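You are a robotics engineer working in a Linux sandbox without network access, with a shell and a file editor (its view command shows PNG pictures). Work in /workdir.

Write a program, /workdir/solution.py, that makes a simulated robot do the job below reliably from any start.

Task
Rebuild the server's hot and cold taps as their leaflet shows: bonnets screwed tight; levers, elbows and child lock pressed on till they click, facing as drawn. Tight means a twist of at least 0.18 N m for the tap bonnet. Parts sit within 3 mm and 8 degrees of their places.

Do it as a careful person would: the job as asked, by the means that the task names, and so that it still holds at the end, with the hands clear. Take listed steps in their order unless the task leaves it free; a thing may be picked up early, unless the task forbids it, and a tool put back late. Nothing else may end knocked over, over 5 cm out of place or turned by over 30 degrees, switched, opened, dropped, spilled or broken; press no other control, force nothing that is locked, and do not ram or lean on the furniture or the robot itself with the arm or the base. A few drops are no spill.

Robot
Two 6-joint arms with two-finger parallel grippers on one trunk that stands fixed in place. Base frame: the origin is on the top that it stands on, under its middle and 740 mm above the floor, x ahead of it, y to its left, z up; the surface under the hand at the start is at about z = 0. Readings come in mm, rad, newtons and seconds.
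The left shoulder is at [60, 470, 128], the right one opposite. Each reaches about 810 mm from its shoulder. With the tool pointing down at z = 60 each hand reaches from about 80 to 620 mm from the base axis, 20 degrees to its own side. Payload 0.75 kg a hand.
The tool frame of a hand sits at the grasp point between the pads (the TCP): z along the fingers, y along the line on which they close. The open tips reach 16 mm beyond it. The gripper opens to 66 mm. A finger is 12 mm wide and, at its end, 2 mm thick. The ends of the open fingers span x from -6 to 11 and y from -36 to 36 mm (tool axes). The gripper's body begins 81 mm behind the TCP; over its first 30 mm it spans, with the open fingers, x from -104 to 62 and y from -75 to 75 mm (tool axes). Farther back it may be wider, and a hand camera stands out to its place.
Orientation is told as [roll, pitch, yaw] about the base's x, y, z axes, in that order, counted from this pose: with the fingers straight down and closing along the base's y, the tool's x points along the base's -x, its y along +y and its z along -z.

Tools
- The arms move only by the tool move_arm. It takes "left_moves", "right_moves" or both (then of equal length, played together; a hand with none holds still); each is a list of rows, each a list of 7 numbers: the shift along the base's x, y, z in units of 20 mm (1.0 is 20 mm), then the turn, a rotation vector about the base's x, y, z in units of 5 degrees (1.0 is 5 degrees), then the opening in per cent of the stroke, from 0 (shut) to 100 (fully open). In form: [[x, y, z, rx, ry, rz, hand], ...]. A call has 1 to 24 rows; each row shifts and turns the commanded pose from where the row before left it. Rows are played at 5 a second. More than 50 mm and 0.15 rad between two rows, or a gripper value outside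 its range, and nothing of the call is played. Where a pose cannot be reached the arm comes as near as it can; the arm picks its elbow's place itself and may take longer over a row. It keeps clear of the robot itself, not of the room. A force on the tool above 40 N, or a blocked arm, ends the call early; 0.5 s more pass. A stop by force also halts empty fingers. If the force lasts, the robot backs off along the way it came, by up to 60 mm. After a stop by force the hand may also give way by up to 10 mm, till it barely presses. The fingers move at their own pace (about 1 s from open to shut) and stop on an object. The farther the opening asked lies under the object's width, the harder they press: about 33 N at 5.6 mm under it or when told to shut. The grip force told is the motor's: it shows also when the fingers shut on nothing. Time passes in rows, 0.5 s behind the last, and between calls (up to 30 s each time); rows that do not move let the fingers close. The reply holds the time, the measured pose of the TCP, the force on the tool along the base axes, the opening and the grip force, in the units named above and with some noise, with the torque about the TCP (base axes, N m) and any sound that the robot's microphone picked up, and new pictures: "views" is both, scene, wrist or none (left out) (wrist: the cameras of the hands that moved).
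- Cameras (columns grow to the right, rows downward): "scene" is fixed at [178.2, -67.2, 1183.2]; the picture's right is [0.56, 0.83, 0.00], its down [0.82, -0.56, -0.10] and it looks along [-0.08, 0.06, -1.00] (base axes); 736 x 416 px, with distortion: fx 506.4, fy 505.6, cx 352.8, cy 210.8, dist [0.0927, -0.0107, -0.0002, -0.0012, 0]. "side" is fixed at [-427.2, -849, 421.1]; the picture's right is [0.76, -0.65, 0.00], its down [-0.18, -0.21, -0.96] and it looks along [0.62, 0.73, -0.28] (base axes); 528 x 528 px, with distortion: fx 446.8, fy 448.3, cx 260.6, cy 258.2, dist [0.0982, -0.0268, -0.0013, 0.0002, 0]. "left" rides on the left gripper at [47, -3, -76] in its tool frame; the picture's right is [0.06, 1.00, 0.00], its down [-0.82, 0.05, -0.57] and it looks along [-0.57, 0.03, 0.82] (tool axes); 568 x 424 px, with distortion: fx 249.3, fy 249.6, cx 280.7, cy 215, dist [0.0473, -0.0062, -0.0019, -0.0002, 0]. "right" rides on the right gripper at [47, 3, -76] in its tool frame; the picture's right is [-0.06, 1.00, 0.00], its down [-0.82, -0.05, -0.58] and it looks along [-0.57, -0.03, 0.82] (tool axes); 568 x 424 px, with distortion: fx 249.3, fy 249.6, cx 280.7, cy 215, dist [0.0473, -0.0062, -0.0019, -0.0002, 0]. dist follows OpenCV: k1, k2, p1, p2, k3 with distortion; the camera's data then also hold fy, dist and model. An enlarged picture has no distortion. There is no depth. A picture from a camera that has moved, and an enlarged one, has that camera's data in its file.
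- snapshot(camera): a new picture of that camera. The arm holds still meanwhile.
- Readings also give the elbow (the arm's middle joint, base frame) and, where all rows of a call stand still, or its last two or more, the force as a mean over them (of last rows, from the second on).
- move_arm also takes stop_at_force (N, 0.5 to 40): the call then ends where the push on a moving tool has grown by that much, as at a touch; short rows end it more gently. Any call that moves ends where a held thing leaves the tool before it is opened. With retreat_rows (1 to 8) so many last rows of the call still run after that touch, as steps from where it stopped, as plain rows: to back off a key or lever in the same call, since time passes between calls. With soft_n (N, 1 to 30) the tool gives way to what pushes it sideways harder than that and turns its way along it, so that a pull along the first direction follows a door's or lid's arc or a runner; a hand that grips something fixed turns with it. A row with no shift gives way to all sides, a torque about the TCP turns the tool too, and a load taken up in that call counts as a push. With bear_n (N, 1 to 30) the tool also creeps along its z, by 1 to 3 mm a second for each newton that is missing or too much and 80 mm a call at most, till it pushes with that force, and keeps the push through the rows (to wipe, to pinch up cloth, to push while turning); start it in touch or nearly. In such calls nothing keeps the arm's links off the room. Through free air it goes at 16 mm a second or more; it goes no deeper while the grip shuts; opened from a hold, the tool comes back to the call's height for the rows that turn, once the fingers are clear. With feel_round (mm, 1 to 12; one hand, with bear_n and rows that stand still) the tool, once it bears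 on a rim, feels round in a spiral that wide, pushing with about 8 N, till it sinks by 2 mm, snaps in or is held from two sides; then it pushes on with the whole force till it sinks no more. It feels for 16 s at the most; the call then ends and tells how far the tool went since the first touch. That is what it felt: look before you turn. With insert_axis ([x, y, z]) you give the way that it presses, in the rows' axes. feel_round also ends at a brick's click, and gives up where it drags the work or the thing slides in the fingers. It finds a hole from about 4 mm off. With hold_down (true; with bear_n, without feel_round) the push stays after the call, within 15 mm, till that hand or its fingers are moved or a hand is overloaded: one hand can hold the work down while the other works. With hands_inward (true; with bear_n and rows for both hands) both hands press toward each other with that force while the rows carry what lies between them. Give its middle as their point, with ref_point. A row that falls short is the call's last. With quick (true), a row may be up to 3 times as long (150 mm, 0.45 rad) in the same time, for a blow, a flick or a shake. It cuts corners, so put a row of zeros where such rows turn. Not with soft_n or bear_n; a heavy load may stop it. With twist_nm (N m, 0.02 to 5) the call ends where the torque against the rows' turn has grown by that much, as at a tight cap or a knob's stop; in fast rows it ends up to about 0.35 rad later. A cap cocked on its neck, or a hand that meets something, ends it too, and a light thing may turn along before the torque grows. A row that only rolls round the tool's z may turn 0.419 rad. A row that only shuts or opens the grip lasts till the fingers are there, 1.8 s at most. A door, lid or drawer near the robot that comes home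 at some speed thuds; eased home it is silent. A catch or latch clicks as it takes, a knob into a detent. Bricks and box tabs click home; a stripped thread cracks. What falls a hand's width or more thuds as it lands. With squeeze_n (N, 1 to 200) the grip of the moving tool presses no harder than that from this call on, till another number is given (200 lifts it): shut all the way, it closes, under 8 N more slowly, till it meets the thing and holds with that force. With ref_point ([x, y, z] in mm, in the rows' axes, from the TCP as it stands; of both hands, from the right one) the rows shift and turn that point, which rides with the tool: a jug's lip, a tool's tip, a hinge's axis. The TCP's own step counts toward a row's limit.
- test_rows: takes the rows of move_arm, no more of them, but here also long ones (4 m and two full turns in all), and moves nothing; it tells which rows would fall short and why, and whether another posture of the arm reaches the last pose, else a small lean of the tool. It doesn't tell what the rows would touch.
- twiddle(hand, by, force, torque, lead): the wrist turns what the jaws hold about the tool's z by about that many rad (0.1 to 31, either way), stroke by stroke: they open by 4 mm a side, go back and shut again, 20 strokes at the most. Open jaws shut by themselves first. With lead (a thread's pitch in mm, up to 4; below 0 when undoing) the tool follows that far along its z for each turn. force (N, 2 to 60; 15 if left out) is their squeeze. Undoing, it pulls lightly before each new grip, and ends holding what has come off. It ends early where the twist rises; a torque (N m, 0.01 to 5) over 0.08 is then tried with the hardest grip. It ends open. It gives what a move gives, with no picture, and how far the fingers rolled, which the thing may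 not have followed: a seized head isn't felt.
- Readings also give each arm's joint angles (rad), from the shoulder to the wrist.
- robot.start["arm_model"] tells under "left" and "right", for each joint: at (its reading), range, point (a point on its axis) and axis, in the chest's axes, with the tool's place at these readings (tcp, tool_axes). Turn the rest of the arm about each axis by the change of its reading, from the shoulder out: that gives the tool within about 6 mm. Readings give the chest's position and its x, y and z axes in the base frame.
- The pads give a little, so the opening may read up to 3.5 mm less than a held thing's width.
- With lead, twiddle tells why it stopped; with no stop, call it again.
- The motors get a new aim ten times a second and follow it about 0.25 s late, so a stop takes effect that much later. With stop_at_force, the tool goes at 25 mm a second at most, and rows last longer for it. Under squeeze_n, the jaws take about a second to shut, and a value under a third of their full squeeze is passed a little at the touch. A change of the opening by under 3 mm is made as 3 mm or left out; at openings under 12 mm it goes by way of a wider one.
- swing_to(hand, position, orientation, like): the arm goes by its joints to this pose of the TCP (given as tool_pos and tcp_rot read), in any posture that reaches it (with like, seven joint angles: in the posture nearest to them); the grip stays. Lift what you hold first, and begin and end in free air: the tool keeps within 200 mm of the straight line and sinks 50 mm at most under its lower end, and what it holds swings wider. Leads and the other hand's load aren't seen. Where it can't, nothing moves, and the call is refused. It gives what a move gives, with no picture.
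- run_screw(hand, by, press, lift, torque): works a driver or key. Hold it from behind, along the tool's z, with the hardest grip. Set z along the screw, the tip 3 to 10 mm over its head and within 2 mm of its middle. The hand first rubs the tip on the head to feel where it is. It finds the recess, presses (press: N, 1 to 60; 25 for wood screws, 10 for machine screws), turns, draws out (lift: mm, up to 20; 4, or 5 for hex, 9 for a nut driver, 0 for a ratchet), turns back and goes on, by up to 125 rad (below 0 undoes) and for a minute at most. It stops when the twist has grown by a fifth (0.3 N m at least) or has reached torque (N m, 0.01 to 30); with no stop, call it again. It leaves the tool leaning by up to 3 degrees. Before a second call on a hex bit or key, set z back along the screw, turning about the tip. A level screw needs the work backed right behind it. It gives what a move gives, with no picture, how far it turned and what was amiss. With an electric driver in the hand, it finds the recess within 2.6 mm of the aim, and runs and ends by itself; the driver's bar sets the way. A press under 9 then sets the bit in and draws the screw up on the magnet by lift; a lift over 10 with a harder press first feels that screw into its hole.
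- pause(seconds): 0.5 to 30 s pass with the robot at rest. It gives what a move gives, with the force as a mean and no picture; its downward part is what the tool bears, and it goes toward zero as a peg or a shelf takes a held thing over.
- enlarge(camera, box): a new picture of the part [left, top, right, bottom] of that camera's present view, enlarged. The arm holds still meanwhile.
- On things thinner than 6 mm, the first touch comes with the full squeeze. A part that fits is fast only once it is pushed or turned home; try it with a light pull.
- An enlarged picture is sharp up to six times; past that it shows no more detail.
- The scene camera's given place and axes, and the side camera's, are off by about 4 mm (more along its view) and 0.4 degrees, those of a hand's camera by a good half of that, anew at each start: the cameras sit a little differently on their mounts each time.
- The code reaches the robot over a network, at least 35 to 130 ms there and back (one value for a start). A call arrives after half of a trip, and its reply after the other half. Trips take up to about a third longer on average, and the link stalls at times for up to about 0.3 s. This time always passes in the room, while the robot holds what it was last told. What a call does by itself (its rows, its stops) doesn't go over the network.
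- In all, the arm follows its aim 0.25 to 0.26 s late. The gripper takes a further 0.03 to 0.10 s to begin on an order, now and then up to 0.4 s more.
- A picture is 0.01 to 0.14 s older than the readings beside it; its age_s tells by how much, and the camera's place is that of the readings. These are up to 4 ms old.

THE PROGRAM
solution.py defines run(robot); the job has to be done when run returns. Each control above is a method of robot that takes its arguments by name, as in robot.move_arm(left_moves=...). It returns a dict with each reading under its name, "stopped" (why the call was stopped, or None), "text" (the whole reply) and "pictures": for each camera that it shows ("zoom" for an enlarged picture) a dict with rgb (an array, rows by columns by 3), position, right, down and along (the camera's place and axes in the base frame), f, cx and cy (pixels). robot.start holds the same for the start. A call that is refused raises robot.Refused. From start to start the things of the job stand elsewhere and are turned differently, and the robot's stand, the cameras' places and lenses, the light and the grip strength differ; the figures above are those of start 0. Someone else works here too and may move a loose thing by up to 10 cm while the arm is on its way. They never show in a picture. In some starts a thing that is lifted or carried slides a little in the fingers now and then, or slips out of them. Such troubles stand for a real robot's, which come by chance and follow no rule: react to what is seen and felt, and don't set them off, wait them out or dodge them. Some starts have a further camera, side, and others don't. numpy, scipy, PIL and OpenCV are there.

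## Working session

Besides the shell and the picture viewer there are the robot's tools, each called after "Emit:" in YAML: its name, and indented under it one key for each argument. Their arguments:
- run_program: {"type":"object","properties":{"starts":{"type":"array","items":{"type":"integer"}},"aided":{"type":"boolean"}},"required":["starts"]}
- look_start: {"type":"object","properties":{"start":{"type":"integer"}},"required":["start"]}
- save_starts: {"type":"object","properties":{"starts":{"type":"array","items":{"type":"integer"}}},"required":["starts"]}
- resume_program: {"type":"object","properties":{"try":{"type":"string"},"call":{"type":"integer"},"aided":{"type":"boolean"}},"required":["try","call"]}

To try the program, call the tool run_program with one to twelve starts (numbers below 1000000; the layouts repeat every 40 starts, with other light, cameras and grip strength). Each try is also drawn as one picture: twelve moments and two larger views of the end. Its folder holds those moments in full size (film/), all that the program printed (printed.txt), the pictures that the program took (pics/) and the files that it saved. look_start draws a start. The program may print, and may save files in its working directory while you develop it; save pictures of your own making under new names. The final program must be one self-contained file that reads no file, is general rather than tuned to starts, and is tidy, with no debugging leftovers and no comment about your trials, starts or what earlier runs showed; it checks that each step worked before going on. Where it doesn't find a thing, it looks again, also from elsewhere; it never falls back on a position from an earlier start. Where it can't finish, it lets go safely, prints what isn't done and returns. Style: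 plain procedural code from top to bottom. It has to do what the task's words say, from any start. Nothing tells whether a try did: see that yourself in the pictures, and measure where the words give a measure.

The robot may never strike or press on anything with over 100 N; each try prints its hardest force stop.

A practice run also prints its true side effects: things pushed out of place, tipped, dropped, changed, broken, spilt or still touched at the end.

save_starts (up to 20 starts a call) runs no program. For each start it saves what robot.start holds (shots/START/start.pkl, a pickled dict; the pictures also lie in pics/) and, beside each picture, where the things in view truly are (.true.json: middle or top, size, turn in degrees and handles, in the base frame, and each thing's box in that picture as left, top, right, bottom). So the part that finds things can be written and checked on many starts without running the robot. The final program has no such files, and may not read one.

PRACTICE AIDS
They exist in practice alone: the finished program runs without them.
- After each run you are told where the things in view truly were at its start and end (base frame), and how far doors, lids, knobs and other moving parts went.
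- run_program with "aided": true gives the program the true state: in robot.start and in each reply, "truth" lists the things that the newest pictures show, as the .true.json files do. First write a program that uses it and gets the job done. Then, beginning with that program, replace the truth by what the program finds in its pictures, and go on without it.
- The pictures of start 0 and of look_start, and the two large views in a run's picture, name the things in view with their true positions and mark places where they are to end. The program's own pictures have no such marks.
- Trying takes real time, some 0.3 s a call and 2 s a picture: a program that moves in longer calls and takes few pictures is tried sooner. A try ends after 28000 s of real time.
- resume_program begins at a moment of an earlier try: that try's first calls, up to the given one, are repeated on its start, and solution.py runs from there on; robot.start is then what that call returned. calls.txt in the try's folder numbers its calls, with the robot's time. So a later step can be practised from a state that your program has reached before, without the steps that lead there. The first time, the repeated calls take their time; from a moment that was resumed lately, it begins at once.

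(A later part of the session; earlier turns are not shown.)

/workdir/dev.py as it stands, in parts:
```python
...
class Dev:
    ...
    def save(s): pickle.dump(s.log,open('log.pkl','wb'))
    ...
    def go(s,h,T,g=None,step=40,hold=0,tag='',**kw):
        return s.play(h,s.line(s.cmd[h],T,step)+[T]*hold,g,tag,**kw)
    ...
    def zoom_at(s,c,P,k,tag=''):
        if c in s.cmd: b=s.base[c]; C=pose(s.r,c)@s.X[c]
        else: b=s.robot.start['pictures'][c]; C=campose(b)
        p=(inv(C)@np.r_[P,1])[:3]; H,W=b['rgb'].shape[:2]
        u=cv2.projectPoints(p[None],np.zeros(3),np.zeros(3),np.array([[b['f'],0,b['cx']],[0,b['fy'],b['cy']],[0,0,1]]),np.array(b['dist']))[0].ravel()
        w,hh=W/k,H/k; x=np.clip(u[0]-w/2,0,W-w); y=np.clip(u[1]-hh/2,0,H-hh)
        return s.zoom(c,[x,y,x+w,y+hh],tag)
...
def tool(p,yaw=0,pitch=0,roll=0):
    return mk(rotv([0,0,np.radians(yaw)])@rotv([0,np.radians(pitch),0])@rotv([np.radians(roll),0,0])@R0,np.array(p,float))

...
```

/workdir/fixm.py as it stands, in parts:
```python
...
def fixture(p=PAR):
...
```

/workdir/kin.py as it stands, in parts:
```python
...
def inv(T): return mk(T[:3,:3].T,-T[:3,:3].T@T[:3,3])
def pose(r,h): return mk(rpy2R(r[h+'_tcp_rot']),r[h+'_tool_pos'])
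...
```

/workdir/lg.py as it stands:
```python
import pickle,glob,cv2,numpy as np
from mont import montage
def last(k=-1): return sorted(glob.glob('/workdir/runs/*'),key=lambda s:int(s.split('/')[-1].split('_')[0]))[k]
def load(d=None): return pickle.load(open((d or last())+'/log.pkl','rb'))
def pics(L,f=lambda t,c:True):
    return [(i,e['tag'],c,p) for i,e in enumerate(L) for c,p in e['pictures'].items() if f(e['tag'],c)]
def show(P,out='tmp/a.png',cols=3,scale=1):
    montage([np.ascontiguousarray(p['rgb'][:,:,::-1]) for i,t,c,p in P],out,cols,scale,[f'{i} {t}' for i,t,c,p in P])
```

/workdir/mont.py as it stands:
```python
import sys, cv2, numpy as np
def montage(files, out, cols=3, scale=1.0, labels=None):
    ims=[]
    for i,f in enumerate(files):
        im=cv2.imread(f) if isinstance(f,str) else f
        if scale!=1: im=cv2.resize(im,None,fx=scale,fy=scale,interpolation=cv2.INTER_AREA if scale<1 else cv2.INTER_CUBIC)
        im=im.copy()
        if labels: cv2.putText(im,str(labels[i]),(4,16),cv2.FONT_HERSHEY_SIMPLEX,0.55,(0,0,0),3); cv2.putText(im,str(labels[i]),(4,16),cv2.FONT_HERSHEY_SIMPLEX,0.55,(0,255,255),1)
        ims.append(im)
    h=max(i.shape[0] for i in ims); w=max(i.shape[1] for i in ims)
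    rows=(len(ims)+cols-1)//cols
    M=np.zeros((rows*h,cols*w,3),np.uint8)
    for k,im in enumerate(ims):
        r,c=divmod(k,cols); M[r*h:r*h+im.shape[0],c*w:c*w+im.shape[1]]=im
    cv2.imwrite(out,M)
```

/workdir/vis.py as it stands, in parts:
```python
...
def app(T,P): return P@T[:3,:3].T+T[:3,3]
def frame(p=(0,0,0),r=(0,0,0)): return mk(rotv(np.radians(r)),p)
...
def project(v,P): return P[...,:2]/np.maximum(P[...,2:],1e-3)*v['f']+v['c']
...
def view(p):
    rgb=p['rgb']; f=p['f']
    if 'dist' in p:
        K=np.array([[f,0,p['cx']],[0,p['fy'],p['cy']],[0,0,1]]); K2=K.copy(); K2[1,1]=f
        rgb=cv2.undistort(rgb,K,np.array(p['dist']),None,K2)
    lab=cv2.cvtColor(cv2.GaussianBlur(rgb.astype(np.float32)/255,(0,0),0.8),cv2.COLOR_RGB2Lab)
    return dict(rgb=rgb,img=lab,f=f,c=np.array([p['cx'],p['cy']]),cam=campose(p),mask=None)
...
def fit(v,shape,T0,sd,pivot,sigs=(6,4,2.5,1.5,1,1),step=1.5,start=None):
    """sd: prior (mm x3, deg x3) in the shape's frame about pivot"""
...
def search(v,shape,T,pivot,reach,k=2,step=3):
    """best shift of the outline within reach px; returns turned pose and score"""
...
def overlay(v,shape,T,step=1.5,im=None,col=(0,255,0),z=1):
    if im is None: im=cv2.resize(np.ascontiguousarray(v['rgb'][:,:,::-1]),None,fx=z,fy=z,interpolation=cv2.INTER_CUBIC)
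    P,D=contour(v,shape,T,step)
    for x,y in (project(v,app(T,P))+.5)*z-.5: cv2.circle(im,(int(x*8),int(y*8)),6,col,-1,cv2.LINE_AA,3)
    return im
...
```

View /workdir/tmp/b.png

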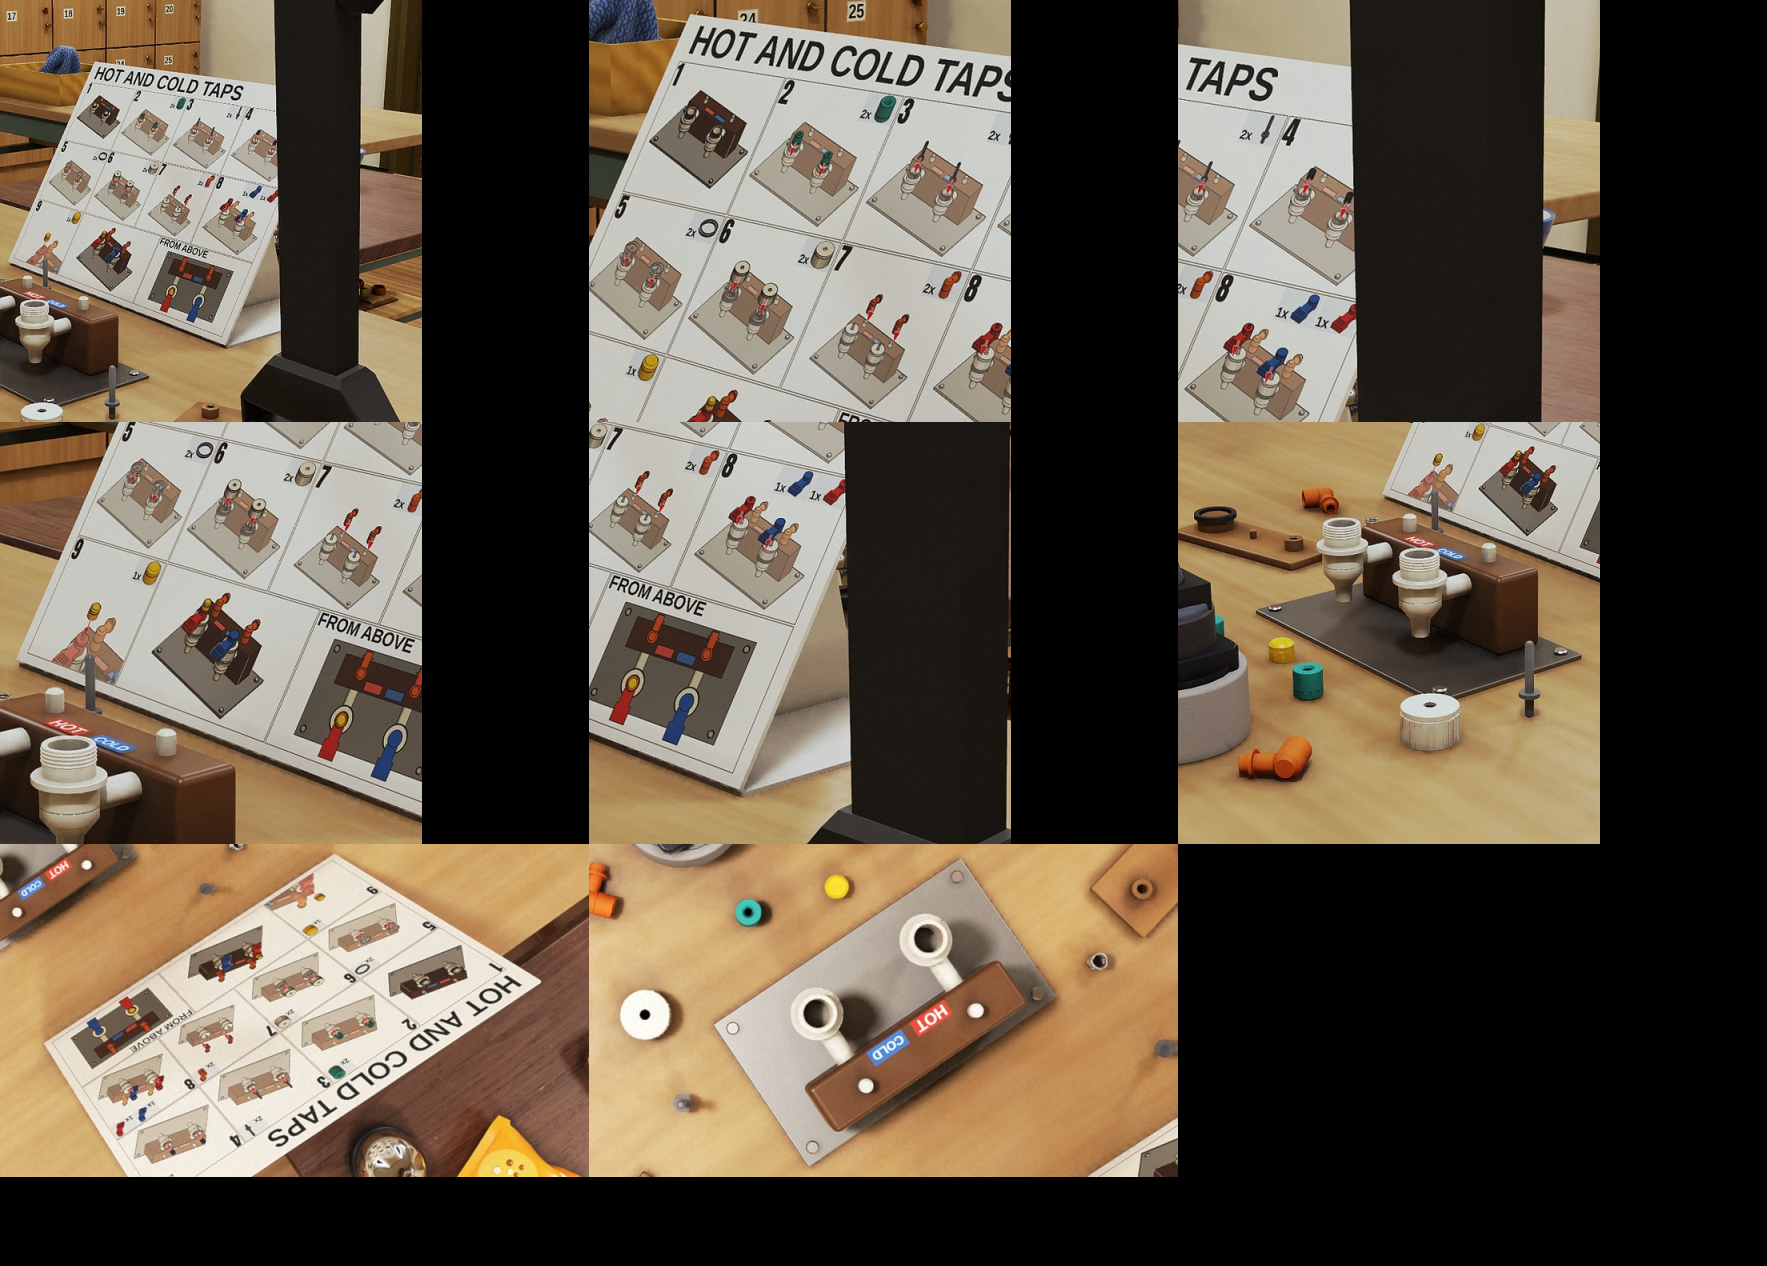

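```bash
cd /workdir && cat > t13.py <<'E'
from fixm import *
import pickle,json
from mont import montage
f=pickle.load(open('tmp/fix.pkl','rb')); par=f[0] if isinstance(f,tuple) else f
par=dict(par); par['lx1']=58
print({k:round(v,2) for k,v in par.items()})
S=fixture(par); res={}; ims=[]
for s in range(40):
    st=pickle.load(open(f'shots/{s}/start.pkl','rb')); v=view(st['pictures']['scene']); C=inv(v['cam'])
    best=[]
    for yaw in (-20,-10,0,10,20):
        T0=C@frame([230,0,0],[0,0,yaw]); T1,sc=search(v,S,T0,[30,0,30],75,k=1,step=4); best.append((sc,yaw,T1))
    sc,yaw,T1=max(best,key=lambda b:b[0])
    W=v['cam']@T1; c=app(W,np.array([30,0,30.])); e=v['cam'][:3,3]; c=e+(c-e)*(30-e[2])/(c[2]-e[2])
    T0=C@frame(c,[0,0,yaw])@frame([-30,0,-30])
    T,q,_=fit(v,S,T0,[15,15,1,.1,.1,8],[30,0,30],(2,1.5,1,1),step=2.5); W=v['cam']@T
    tr=json.load(open(f'shots/{s}/pics/000_scene.true.json'))['things']; lf=[t for t in tr if 'leaflet' in t['name']]
    res[s]=W; print(s,round(sc,2),round(q,2),W[:2,3].round(0),np.degrees(np.arctan2(W[1,0],W[0,0])).round(1),'leaf',[(t['centre'],t['yaw']) for t in lf])
    im=overlay(v,S,T,4,z=2); u=project(v,app(T,np.array([30,0,30.])))*2
    x=int(np.clip(u[0]-140,0,im.shape[1]-280)); y=int(np.clip(u[1]-140,0,im.shape[0]-280)); ims.append(im[y:y+280,x:x+280])
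montage(ims,'tmp/a.png',8,0.75,list(range(40))); pickle.dump(res,open('tmp/fixposes.pkl','wb'))
E
python t13.py
```

```text
{'ty': 48, 'rim': np.float64(80.6), 'rb': np.float64(10.27), 'rt': np.float64(13.82), 'fl': np.float64(65.05), 'rf': np.float64(19.12), 'ft': np.float64(2.89), 'rbody': np.float64(15.17), 'px': np.float64(61.94), 'pz': np.float64(74.26), 'pr': np.float64(5.08), 'mz': np.float64(63.87), 'mx0': np.float64(40.04), 'mx1': np.float64(79.8), 'my': np.float64(84.84), 'mr': np.float64(5.47), 'plx0': np.float64(-36.0), 'plx1': np.float64(92.63), 'ply': np.float64(114.33), 'plz': 4, 'lx0': np.float64(45.68), 'lx1': 58, 'ly0': np.float64(3.83), 'ly1': np.float64(34.2), 'sx0': np.float64(-26.34), 'sx1': np.float64(82.67), 'sy': np.float64(104.25), 'sr': np.float64(4.44), 'sz': 5, 'pipez': np.float64(50.75), 'piper': np.float64(7.59), 'c0': 44, 'c1': 34.5, 'c2': np.float64(21.52), 'rs1': np.float64(7.6), 'rs2': np.float64(5.84), 'pc': 2, 'prt': np.float64(5.13)}
0 0.35 0.79 [190.  39.] -0.4 leaf []
1 0.42 0.8 [244.  -9.] -0.1 leaf []
2 0.33 0.77 [285. -15.] -0.1 leaf []
3 0.28 0.73 [293.  42.] 0.1 leaf []
4 0.4 0.81 [241.  89.] 0.1 leaf []
5 0.4 0.74 [294.  -5.] -0.4 leaf []
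6 0.42 0.81 [242.  -5.] 0.1 leaf []
7 0.39 0.84 [250.  38.] -0.3 leaf []
8 0.33 0.78 [291. -61.] 0.0 leaf []
9 0.41 0.83 [203. -13.] 0.2 leaf [([485.0, -9.0, 133.0], -87.0)]
10 0.33 0.8 [289. -49.] 0.6 leaf []
11 0.16 0.47 [331. -59.] -0.1 leaf []
12 0.39 0.8 [243.  -7.] 0.4 leaf [([497.0, -117.0, 133.0], -96.0)]
13 0.33 0.77 [291. -56.] 0.2 leaf []
14 0.44 0.81 [236. -12.] 0.1 leaf []
15 0.35 0.79 [239.  -6.] -0.3 leaf []
16 0.4 0.82 [259.  82.] -0.0 leaf []
17 0.14 0.79 [331.  35.] 0.0 leaf []
18 0.24 0.75 [339.  91.] -0.2 leaf []
19 0.12 0.4 [348. -12.] -0.5 leaf []
20 0.31 0.77 [288.  39.] 0.1 leaf []
21 0.38 0.82 [243.  -9.] -0.2 leaf []
22 0.15 0.73 [289. 100.] -0.5 leaf []
23 0.41 0.8 [247.  37.] 0.1 leaf []
24 0.29 0.73 [341. -14.] 0.1 leaf []
25 0.41 0.83 [291.  43.] -0.0 leaf []
26 0.29 0.79 [342.  94.] 0.1 leaf []
27 0.25 0.76 [293.  35.] 0.1 leaf []
28 0.18 0.66 [342. -58.] 0.0 leaf []
29 0.3 0.72 [199.  -5.] -0.1 leaf [([502.0, -67.0, 133.0], -86.0)]
30 0.14 0.49 [228. -11.] -1.0 leaf []
31 0.38 0.76 [300.  38.] 0.2 leaf []
32 0.38 0.76 [296.  33.] 0.1 leaf []
33 0.32 0.79 [287. -55.] 0.1 leaf []
34 0.23 0.68 [293. -57.] -0.1 leaf []
35 0.33 0.78 [285. -66.] -0.2 leaf []
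36 0.37 0.81 [294.  46.] -0.0 leaf []
37 0.3 0.78 [290. -56.] -0.3 leaf []
38 0.22 0.64 [344.  -8.] -0.2 leaf []
39 0.36 0.79 [296.  37.] -0.3 leaf []
```

View /workdir/tmp/a.png

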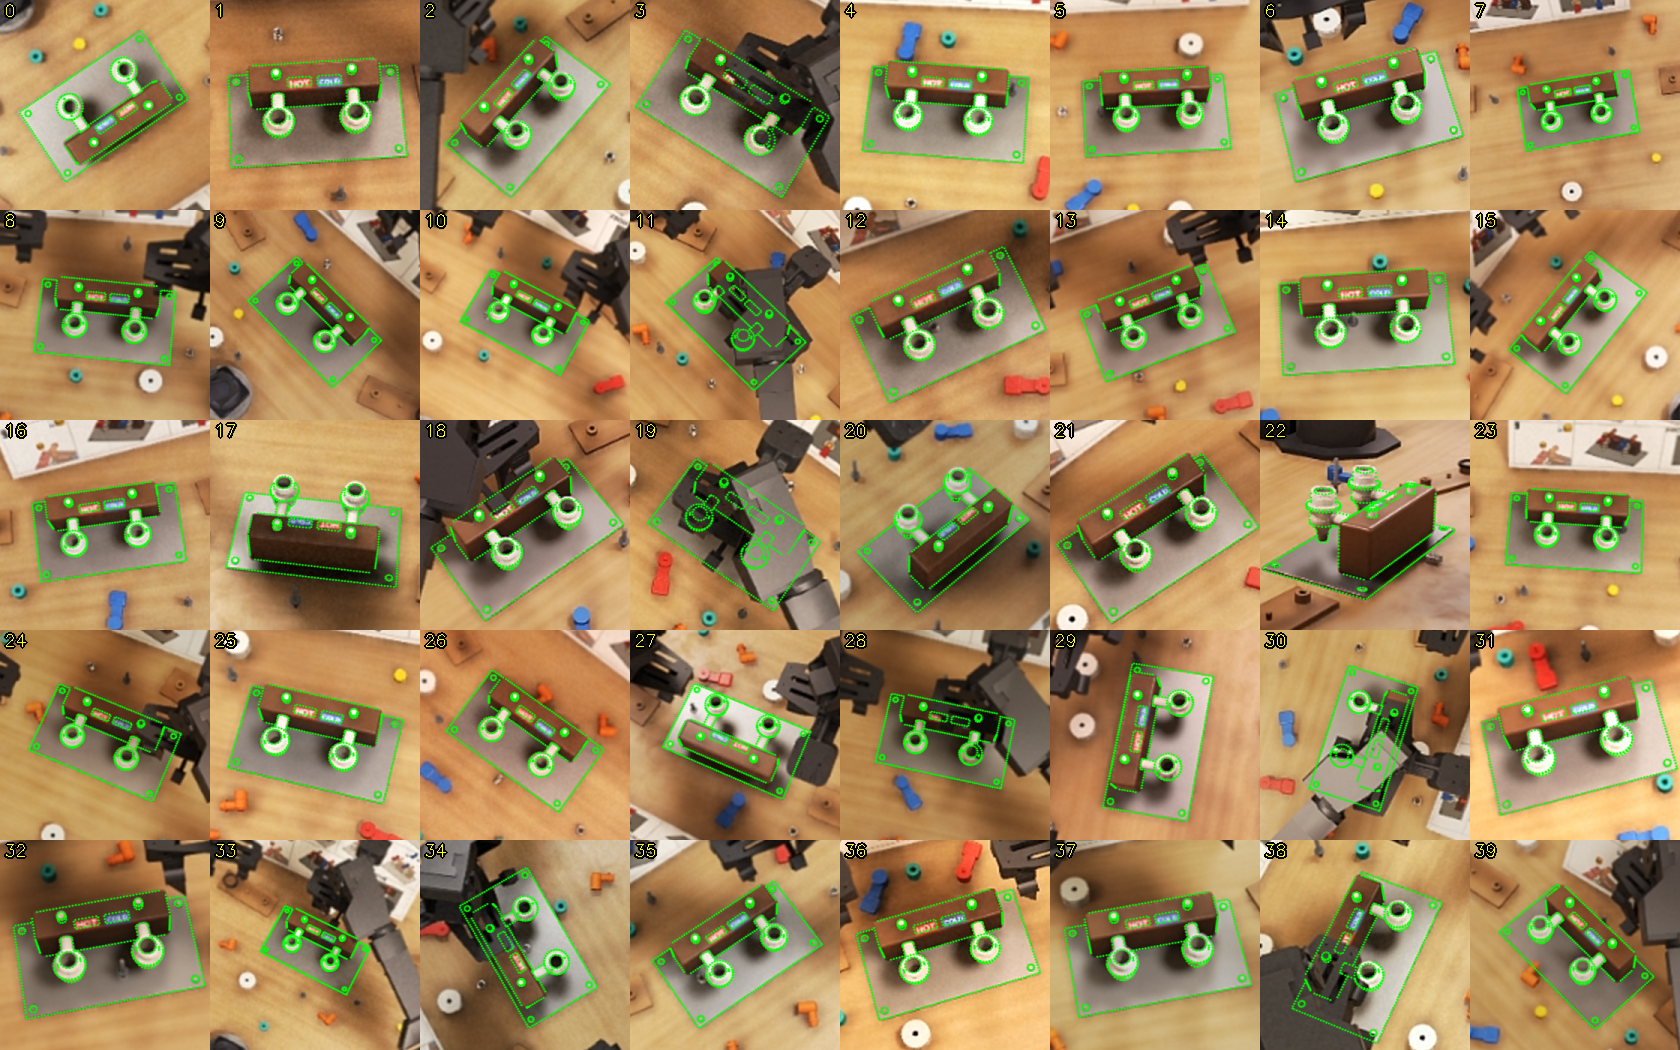

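```bash
cd /workdir && df -h . | tail -1; du -sh runs shots; python - <<'E'
import pickle,json,glob,numpy as np
np.set_printoptions(precision=3,suppress=True,linewidth=200)
st=pickle.load(open('shots/0/start.pkl','rb'))
for h in ('left','right'):
    m=st['arm_model'][h]
    for k,v in m.items(): print(h,k,np.array(v).tolist())
for s in range(40):
    st=pickle.load(open(f'shots/{s}/start.pkl','rb'))
    lf=[t for f in glob.glob(f'shots/{s}/pics/*.true.json') for t in json.load(open(f))['things'] if 'leaflet' in t['name']]
    names=set(t['name'] for f in glob.glob(f'shots/{s}/pics/*.true.json') for t in json.load(open(f))['things'])
    print(s,st['arm_model']['left']['point'][0],st['arm_model']['right']['point'][0][:2],st['chest position'][2],(lf[0]['centre'][:2],lf[0]['yaw']) if lf else '',[n for n in names if not any(w in n for w in('valve','tap','ring','elbow','lock'))])
print(st.keys())
E
```

```text
/dev/vda        252G  2.5G   79G   4% /
365M	runs
185M	shots
left at [0.28397, -0.42464, 0.0, 1.78093, -0.0014, 1.79367, 0.28362]
left range [[-3.05433, 3.05433], [-1.81514, 1.22173], [0.0, 0.0], [0.03491, 3.10669], [-3.05433, 3.05433], [-1.8326, 2.19911], [-3.05433, 3.05433]]
left point [[60.0, 470.0, -48.0], [60.0, 470.0, 0.0], [60.0, 470.0, 0.0], [-6.5, 489.4, 297.9], [181.1, 434.7, 340.5], [274.9, 407.3, 361.8], [274.0, 407.7, 257.0]]
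left axis [[0.0, 0.0, -1.0], [0.2801, 0.96, 0.0], [0.0, 0.0, 0.0], [0.2801, 0.96, 0.0], [-0.938, 0.2737, -0.2128], [0.2799, 0.96, 0.0013], [0.0078, -0.0036, 1.0]]
left slides [False, False, False, False, False, False, False]
left tcp [273.4, 408.0, 162.0]
left tool_axes [[-1.0, -0.0008, 0.007], [-0.0008, 1.0, 0.0036], [-0.007, 0.0036, -1.0]]
right at [0.00017, -0.06772, 0.0, 1.72927, 0.0, 1.49069, -0.00401]
right range [[-3.05433, 3.05433], [-1.81514, 1.22173], [0.0, 0.0], [0.03491, 3.10669], [-3.05433, 3.05433], [-1.8326, 2.19911], [-3.05433, 3.05433]]
right point [[60.0, -470.0, -48.0], [60.0, -470.0, 0.0], [60.0, -470.0, 0.0], [99.1, -470.0, 303.4], [298.3, -469.9, 285.3], [397.9, -469.9, 276.2], [396.8, -469.9, 171.5]]
right axis [[0.0, 0.0, 1.0], [-0.0002, 1.0, 0.0], [0.0, 0.0, 0.0], [-0.0002, 1.0, 0.0], [0.9959, 0.0002, -0.0906], [-0.0002, 1.0, 0.0], [-0.0106, 0.0, -0.9999]]
right slides [False, False, False, False, False, False, False]
right tcp [395.8, -469.9, 76.5]
right tool_axes [[-0.9999, -0.0035, 0.0098], [-0.0035, 1.0, 0.0001], [-0.0098, 0.0, -1.0]]
0 [60.0, 470.0, -48.0] [60.0, -470.0] 128.0  []
1 [60.0, 470.0, -48.0] [60.0, -470.0] 127.9  []
2 [60.0, 470.0, -48.0] [60.0, -470.0] 128.0  []
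3 [60.0, 470.0, -48.0] [60.0, -470.0] 127.9  []
4 [60.0, 470.0, -48.0] [60.0, -470.0] 128.0  []
5 [60.0, 470.0, -48.0] [60.0, -470.0] 128.1  []
6 [60.0, 470.0, -48.0] [60.0, -470.0] 128.1  []
7 [60.0, 470.0, -48.0] [60.0, -470.0] 127.9  []
8 [60.0, 470.0, -48.0] [60.0, -470.0] 128.0  []
9 [60.0, 470.0, -48.0] [60.0, -470.0] 128.0 ([485.0, -9.0], -87.0) []
10 [60.0, 470.0, -48.0] [60.0, -470.0] 127.9  []
11 [60.0, 470.0, -48.0] [60.0, -470.0] 128.0  []
12 [60.0, 470.0, -48.0] [60.0, -470.0] 128.1 ([497.0, -117.0], -96.0) []
13 [60.0, 470.0, -48.0] [60.0, -470.0] 127.9  []
14 [60.0, 470.0, -48.0] [60.0, -470.0] 127.9  []
15 [60.0, 470.0, -48.0] [60.0, -470.0] 128.1  []
16 [60.0, 470.0, -48.0] [60.0, -470.0] 128.0  []
17 [60.0, 470.0, -48.0] [60.0, -470.0] 127.9  []
18 [60.0, 470.0, -48.0] [60.0, -470.0] 128.1  []
19 [60.0, 470.0, -48.0] [60.0, -470.0] 128.0  []
20 [60.0, 470.0, -48.0] [60.0, -470.0] 128.0  []
21 [60.0, 470.0, -48.0] [60.0, -470.0] 127.8  []
22 [60.0, 470.0, -48.0] [60.0, -470.0] 128.0  []
23 [60.0, 470.0, -48.0] [60.0, -470.0] 128.0  []
24 [60.0, 470.0, -48.0] [60.0, -470.0] 127.9  []
25 [60.0, 470.0, -48.0] [60.0, -470.0] 128.2  []
26 [60.0, 470.0, -48.0] [60.0, -470.0] 128.0  []
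27 [60.0, 470.0, -48.0] [60.0, -470.0] 128.0  []
28 [60.0, 470.0, -48.0] [60.0, -470.0] 128.2  []
29 [60.0, 470.0, -48.0] [60.0, -470.0] 127.9 ([502.0, -67.0], -86.0) []
30 [60.0, 470.0, -48.0] [60.0, -470.0] 127.9  []
31 [60.0, 470.0, -48.0] [60.0, -470.0] 128.0  []
32 [60.0, 470.0, -48.0] [60.0, -470.0] 128.2  []
33 [60.0, 470.0, -48.0] [60.0, -470.0] 128.1  []
34 [60.0, 470.0, -48.0] [60.0, -470.0] 128.0  []
35 [60.0, 470.0, -48.0] [60.0, -470.0] 127.8  []
36 [60.0, 470.0, -48.0] [60.0, -470.0] 127.9  []
37 [60.0, 470.0, -48.0] [60.0, -470.0] 128.0  []
38 [60.0, 470.0, -48.0] [60.0, -470.0] 128.2  []
39 [60.0, 470.0, -48.0] [60.0, -470.0] 128.0  []
dict_keys(['stopped', 'text', 'time', 'left_tool_pos', 'left_tcp_rot', 'left_ft_force', 'left_torque', 'left_width', 'left_gripper_force', 'left_joint angles', 'left_elbow', 'right_tool_pos', 'right_tcp_rot', 'right_ft_force', 'right_torque', 'right_width', 'right_gripper_force', 'right_joint angles', 'right_elbow', 'chest position', 'chest axes', 'pictures', 'arm_model'])
```

```bash
cd /workdir && cat > solution.py <<'E'
import sys; sys.path.insert(0,'/workdir')
from dev import *
def run(robot):
    D=Dev(robot)
    try:
        P=np.array([330,-420,170.]); e=np.array(robot.start['pictures']['side']['position']); az=np.degrees(np.arctan2(*(P-e)[1::-1]))
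        print({k:v for k,v in robot.start.items() if k.startswith('right')})
        for yaw,pitch,roll,g in [(az,15,0,100),(az-90,0,-15,100),(az-90,0,-15,20),(az,15,0,20),(az,-60,0,100),(az-180+20,-15,0,50)]:
            D.go('right',tool(P,yaw,pitch,roll),g=g,hold=5)
            T=pose(D.r,'right')
            D.zoom_at('side',T[:3,3]-T[:3,2]*95,3.2,'body')
            D.zoom_at('side',T[:3,3]-T[:3,2]*35,6,'fing')
    finally: D.save()
E
```

```text
(no output)
```

Emit:
run_program:
  starts: [0]

```text
start 0: the program ran to its end; ended at 25 s after 19 calls; force stops 0; side effects: none; picture: runs/008_start0/film.png
truly, at the start (base frame, mm): valve cup middle [96.0, 118.0, 10.0], turned -171.0 degrees; valve stem middle [361.0, 198.0, 26.0], turned 149.0 degrees; valve spring middle [339.0, 261.0, 8.0], turned 134.0 degrees; sealing ring middle [232.0, 350.0, 21.0], turned -78.0 degrees; valve cup middle [100.0, -5.0, 10.0], turned 144.0 degrees; valve stem middle [191.0, -127.0, 26.0], turned -122.0 degrees; valve spring middle [279.0, 195.0, 8.0], turned -139.0 degrees; sealing ring middle [286.0, -285.0, 21.0], turned -69.0 degrees; tap bonnet middle [28.0, 94.0, 12.0], turned 93.0 degrees; red tap lever middle [6.0, -300.0, 13.0], turned -27.0 degrees; inlet elbow middle [350.0, 362.0, 8.0], turned -113.0 degrees; tap bonnet middle [121.0, -113.0, 12.0], turned -75.0 degrees; blue tap lever middle [45.0, 306.0, 10.0], turned -4.0 degrees; inlet elbow middle [22.0, -90.0, 8.0], turned 131.0 degrees; child lock button middle [121.0, 62.0, 7.0], turned 55.0 degrees; tap parts block middle [242.0, 303.0, 10.0], turned -78.0 degrees
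truly, at the end (base frame, mm): valve cup middle [96.0, 118.0, 10.0], turned -171.0 degrees; valve stem middle [361.0, 198.0, 26.0], turned 149.0 degrees; valve spring middle [339.0, 261.0, 8.0], turned 134.0 degrees; sealing ring middle [232.0, 350.0, 21.0], turned -78.0 degrees; valve cup middle [100.0, -5.0, 10.0], turned 144.0 degrees; valve stem middle [191.0, -127.0, 26.0], turned -122.0 degrees; valve spring middle [279.0, 195.0, 8.0], turned -139.0 degrees; sealing ring middle [286.0, -285.0, 21.0], turned -69.0 degrees; tap bonnet middle [28.0, 94.0, 12.0], turned 93.0 degrees; red tap lever middle [6.0, -300.0, 13.0], turned -27.0 degrees; inlet elbow middle [350.0, 362.0, 8.0], turned -113.0 degrees; tap bonnet middle [121.0, -113.0, 12.0], turned -75.0 degrees; blue tap lever middle [45.0, 306.0, 10.0], turned -4.0 degrees; inlet elbow middle [22.0, -90.0, 8.0], turned 131.0 degrees; child lock button middle [121.0, 62.0, 7.0], turned 55.0 degrees; tap parts block middle [269.0, -240.0, 10.0], turned -69.0 degrees
{'right_tool_pos': [395.8, -469.8, 204.4], 'right_tcp_rot': [0.0, 0.011, 0.003], 'right_ft_force': [0.1, -0.1, 0.1], 'right_torque': [-0.04, 0.0, -0.01], 'right_width': 65.9, 'right_gripper_force': 0.1, 'right_joint angles': [0.0, -0.068, 0.0, 1.73, 0.0, 1.491, -0.003], 'right_elbow': [98.9, -470.0, 430.9]}
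```

```bash
cd /workdir && cat > t14.py <<'E'
from vis import *
from lg import *
L=load('runs/008_start0'); ims=[]
for i,t,c,p in pics(L,lambda t,c:t=='body'):
    v=view(p); T=inv(v['cam'])@pose(L[i],'right'); z=1.3
    im=cv2.resize(np.ascontiguousarray((255*(v['rgb'][:,:,::-1]/255.)**0.55).astype(np.uint8)),None,fx=z,fy=z,interpolation=cv2.INTER_CUBIC)
    ax=0 if abs(T[2,1])>abs(T[2,0]) else 1
    for a in range(-120,121,20):
        for b in range(-220,21,20):
            P=np.zeros(3); P[ax]=a; P[2]=b; u=project(v,app(T,P))*z
            cv2.circle(im,(int(u[0]),int(u[1])),2 if (a%100 or b%100) else 4,(0,255,0) if a else (0,0,255),-1)
            if b==20 and a%40==0: cv2.putText(im,'xy'[ax]+str(a),(int(u[0])-15,int(u[1])+15),0,.4,(255,0,0),1)
    ims.append(im)
montage(ims,'tmp/a.png',3)
E
python t14.py
```

```text
(no output)
```

View /workdir/tmp/a.png

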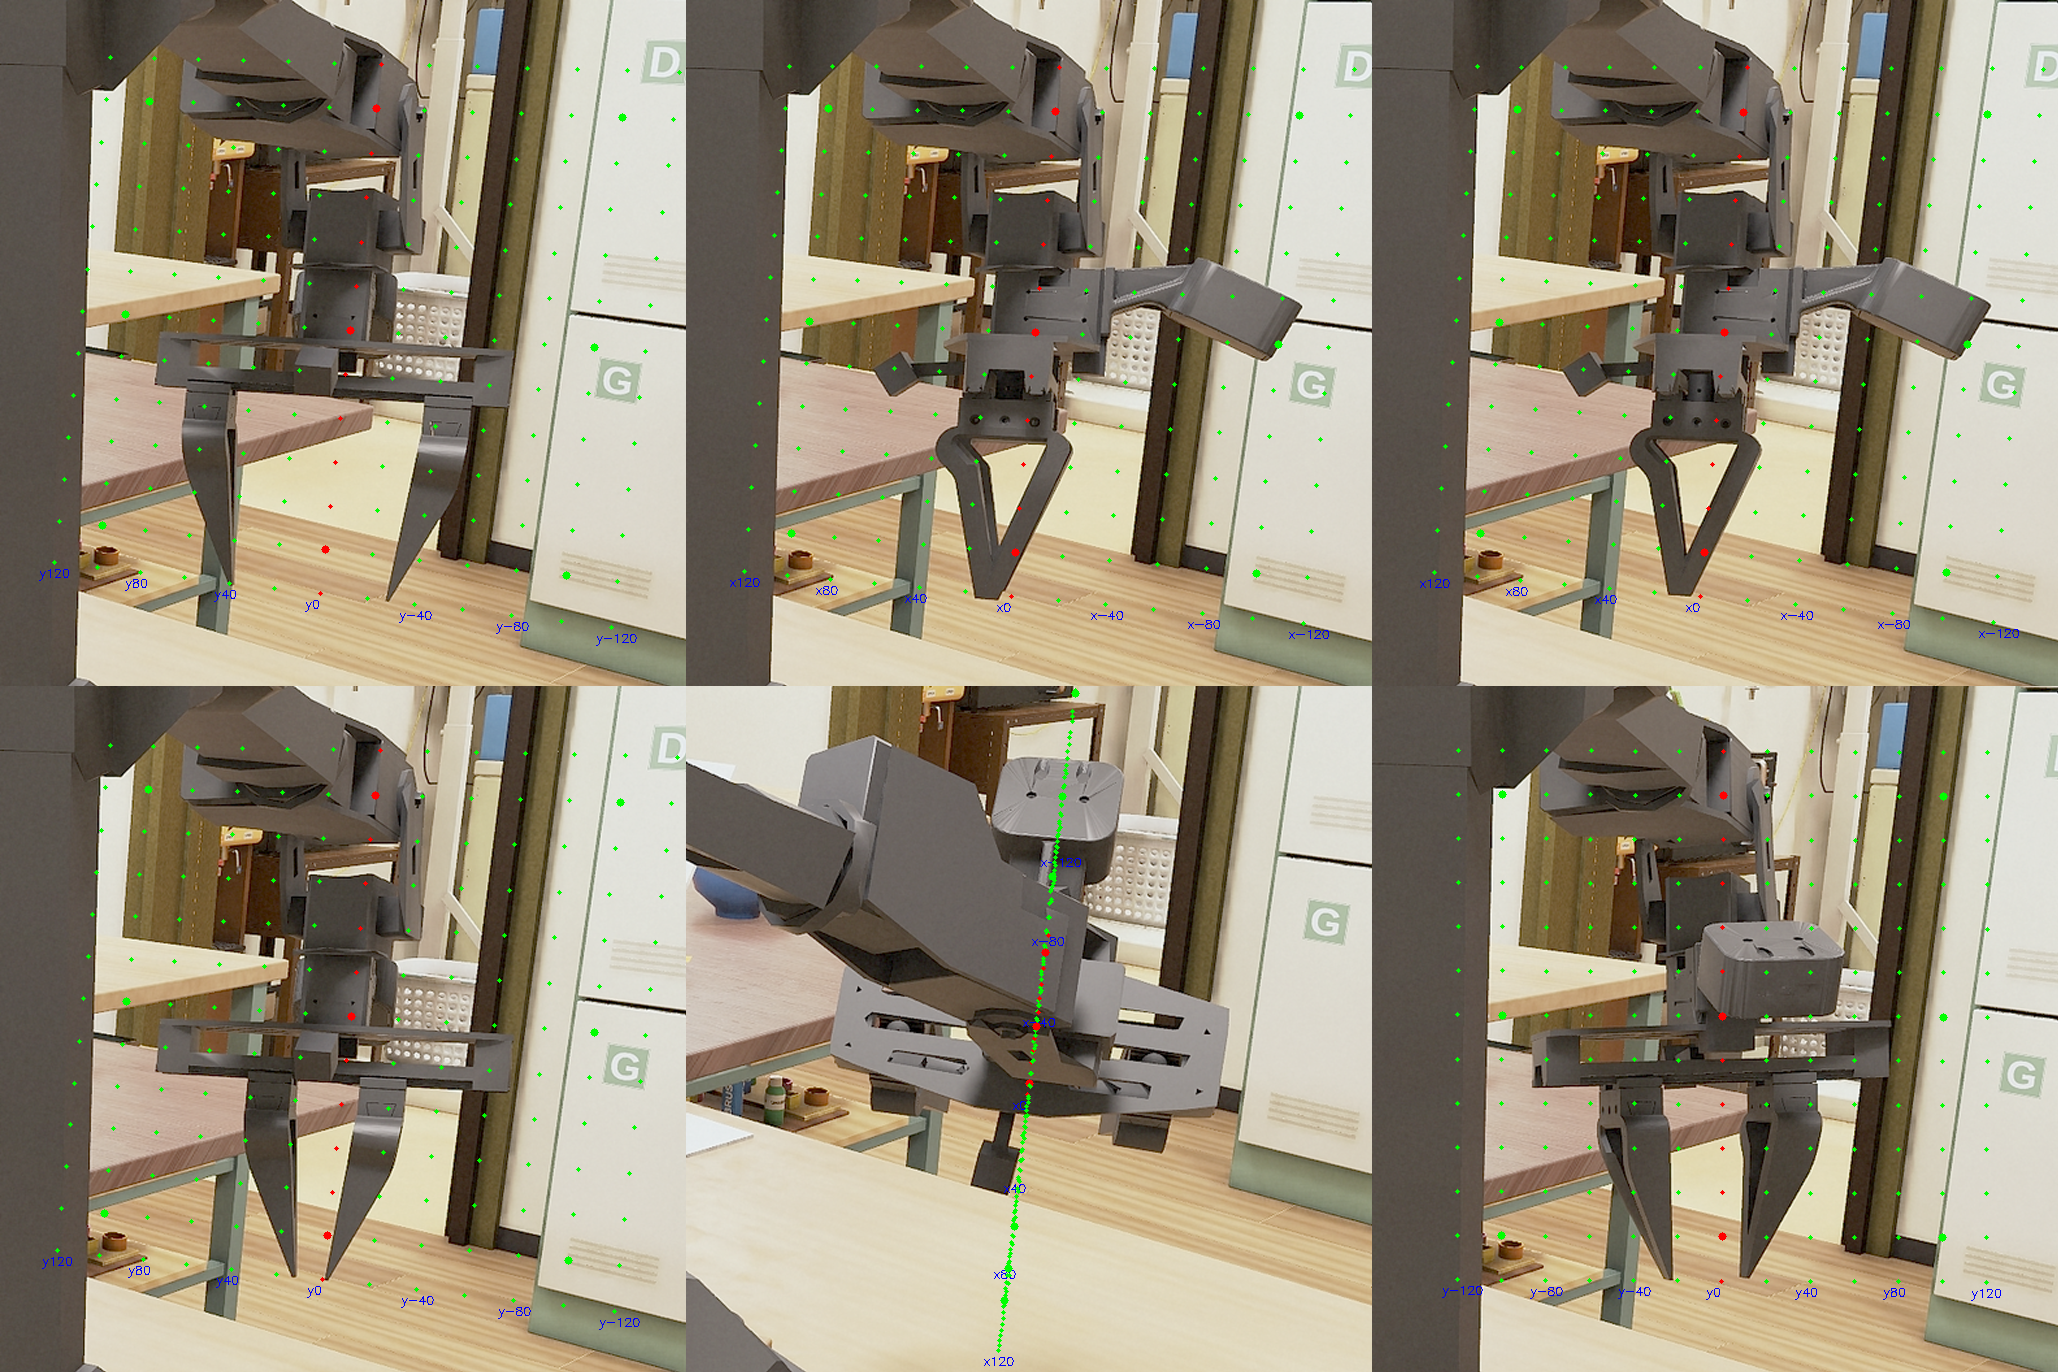

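```bash
cd /workdir && cat t10.py | cut -c1-260; grep -n "grav" -A6 t6.py | head -20 | cut -c1-220; python - <<'E'
import pickle,numpy as np
np.set_printoptions(precision=2,suppress=True,linewidth=200)
Q=[];P=[]
for s in range(40):
    st=pickle.load(open(f'shots/{s}/start.pkl','rb'))
    for h in ('left','right'): Q.append(st[h+'_joint angles']); P.append(np.r_[st[h+'_tool_pos'],st[h+'_tcp_rot'],st[h+'_width']]*[1,1 if h=='left' else -1,1,1,1,1,1])
print(np.min(Q,0),np.max(Q,0),np.min(P,0),np.max(P,0))
print({k:v for k,v in st['pictures']['left'].items() if k!='rgb'})
E
tail -12 runs/008_start0/calls.txt | cut -c1-200; ls runs/008_start0/pics | head -30 | tr '\n' ' '
```

```text
from vis import *
from lg import *
from scipy.optimize import least_squares
V,Ws,X0,Ts=pickle.load(open('tmp/fing.pkl','rb'))
pts=np.array([(13,12,-9),(4,1.6,16),(4,0,16),(-2.5,0,15),(-10,2,-9)],float)
def fingers(pts,w): return [lines((pts+[0,w/2,0])*[1,s,1]) for s in (1,-1)]
def unpack(x):
    p=x[:15].reshape(5,3).copy(); return p,x[15:].reshape(6,6)
x0=np.r_[pts.ravel(),np.zeros(36)]
for k in range(6):
    E=inv(X0[5*k])@Ts[5*k]; x0[15+6*k:18+6*k]=app(E,np.array([0,0,16.]))-[0,0,16]
x=x0.copy(); sd=np.r_[[4,4,.01,2,1,2,2,1,2,2,1,2,4,4,.01],np.tile([2.3,2.3,2.3,.22,.22,.22],6)]; xp=np.r_[pts.ravel(),np.zeros(36)]
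ts=[np.linspace(.03,.97,n)[:,None] for n in (25,3,8,25)]
def samp(p,w):
    P=np.vstack([a+(b-a)*t for a,b,t in zip(p,p[1:],ts)])+[0,w/2,0]; D=np.vstack([np.tile(unit(b-a),(len(t),1)) for a,b,t in zip(p,p[1:],ts)])
    return np.vstack([P,P*[1,-1,1]]),np.vstack([D,D*[1,-1,1]])
for sig in (6,5,4,3,2,1.5,1,1):
    p,m=unpack(x); ob=[]
    for i,(v,w) in enumerate(zip(V,Ws)):
        T=X0[i]@frame(m[i//5][:3],m[i//5][3:]); P,D=samp(p,w); Q,u,n=normals(v,T,P,D); d,wt=edges(v,u,n,sig); ob.append((u+d[:,None]*n,n,wt*((u>3)&(u<[564,418])).all(1)))
    def res(x):
        p,m=unpack(x); out=[(x-xp)/sd]
        for i,(v,w) in enumerate(zip(V,Ws)):
            T=X0[i]@frame(m[i//5][:3],m[i//5][3:]); P,D=samp(p,w); u,n,wt=ob[i]
            out.append(((project(v,app(T,P))-u)*n).sum(1)*wt/sig)
        return np.concatenate(out)
    s=least_squares(res,x,loss='soft_l1'); x=s.x
p,m=unpack(x); print(p,m,np.sqrt(np.mean(s.fun[51:]**2)))
off=[]
for i in range(40):
    st=pickle.load(open(f'shots/{i}/start.pkl','rb'))
    for h in ('left','right'):
        v=view(st['pictures'][h]); S=fingers(p,st[h+'_width']); T0=inv(v['cam'])@pose(st,h)
        T1,s=search(v,S,T0,[0,0,16],25,k=1,step=1); T,q,_=fit(v,S,T0,[5,5,5,.2,.2,.2],[0,0,16],start=T1,step=.7)
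        off.append(np.r_[app(inv(T0)@T,np.array([0,0,16.]))-[0,0,16],q])
off=np.array(off); print(off[::2].mean(0),off[1::2].mean(0),off.std(0),np.sort(off[:,3])[:5],np.abs(off).max(0))
print(p+off[:,:3].mean(0)*[1,0,1])
3:def grav(arm,q):
4-    T,J,A,P=arm.fk(q,True)
5-    cs=[(P[1]+P[2])/2,(P[2]+P[4])/2,(P[4]+T[:3,3])/2]; ms=[0.8,0.7,0.9]; first=[2,4,6]
6-    return np.array([sum(m*np.cross(c-P[j],[0,0,-9.81e-3])@A[j] for m,c,f in zip(ms,cs,first) if j<f) for j in range(6)])
7-for run in ['007_start0','007_start4']:
8-    L=load('runs/'+run); st=pickle.load(open('shots/%s/start.pkl'%run.split('start')[1],'rb'))
9-    for h in ('left','right'):
--
13:            if e['tag'][:1]=='s' and len(e['tag'])==2: R.append(np.r_[(qc-pc)*1000,(qm-prev)*1000,(qc-qm)*1000,grav(arm,q),int(e['tag'][1])])
14-            prev=qm; pc=qc
15-        R=np.array(R)
16-        if run=='007_start0' and h=='left':
17-            for r in R[32:48]: print(' | '.join('%5.1f %5.1f %5.1f'%(r[j],r[6+j],r[12+j]) for j in range(6)),r[19:23])
18-        print(run,h)
19-        for j in range(6):
[-0.   -0.42  0.    0.33 -0.    1.49 -0.01] [1.1  0.76 0.   1.78 0.   2.14 1.1 ] [236.9   11.8  204.1   -0.01   0.    -0.01  65.9 ] [396.1  470.5  360.8    0.01   0.01   0.    66.1 ]
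{'position': array([262.2, 169.2, 374.5]), 'right': array([-0.06,  1.  ,  0.01]), 'down': array([0.82, 0.04, 0.57]), 'along': array([ 0.57,  0.04, -0.82]), 'f': 249.3, 'cx': 280.7, 'cy': 215.0, 'fy': 249.6, 'dist': array([ 0.05, -0.01, -0.  , -0.  ,  0.  ]), 'model': 'radial', 'age_s': 0.018}
8 9.7 s enlarge
9 9.8 s enlarge
10 13.9 s move_arm
11 14.0 s enlarge
12 14.2 s enlarge
13 17.8 s move_arm
14 17.9 s enlarge
15 18.0 s enlarge
16 23.7 s move_arm
17 24.7 s move_arm
18 24.8 s enlarge
19 25.0 s enlarge
000_left.json 000_left.png 000_right.json 000_right.png 000_scene.json 000_scene.png 000_side.json 000_side.png 002_zoom.json 002_zoom.png 003_zoom.json 003_zoom.png 006_zoom.json 006_zoom.png 007_zoom.json 007_zoom.png 009_zoom.json 009_zoom.png 010_zoom.json 010_zoom.png 013_zoom.json 013_zoom.png 014_zoom.json 014_zoom.png 016_zoom.json 016_zoom.png 017_zoom.json 017_zoom.png 021_zoom.json 021_zoom.png 
```

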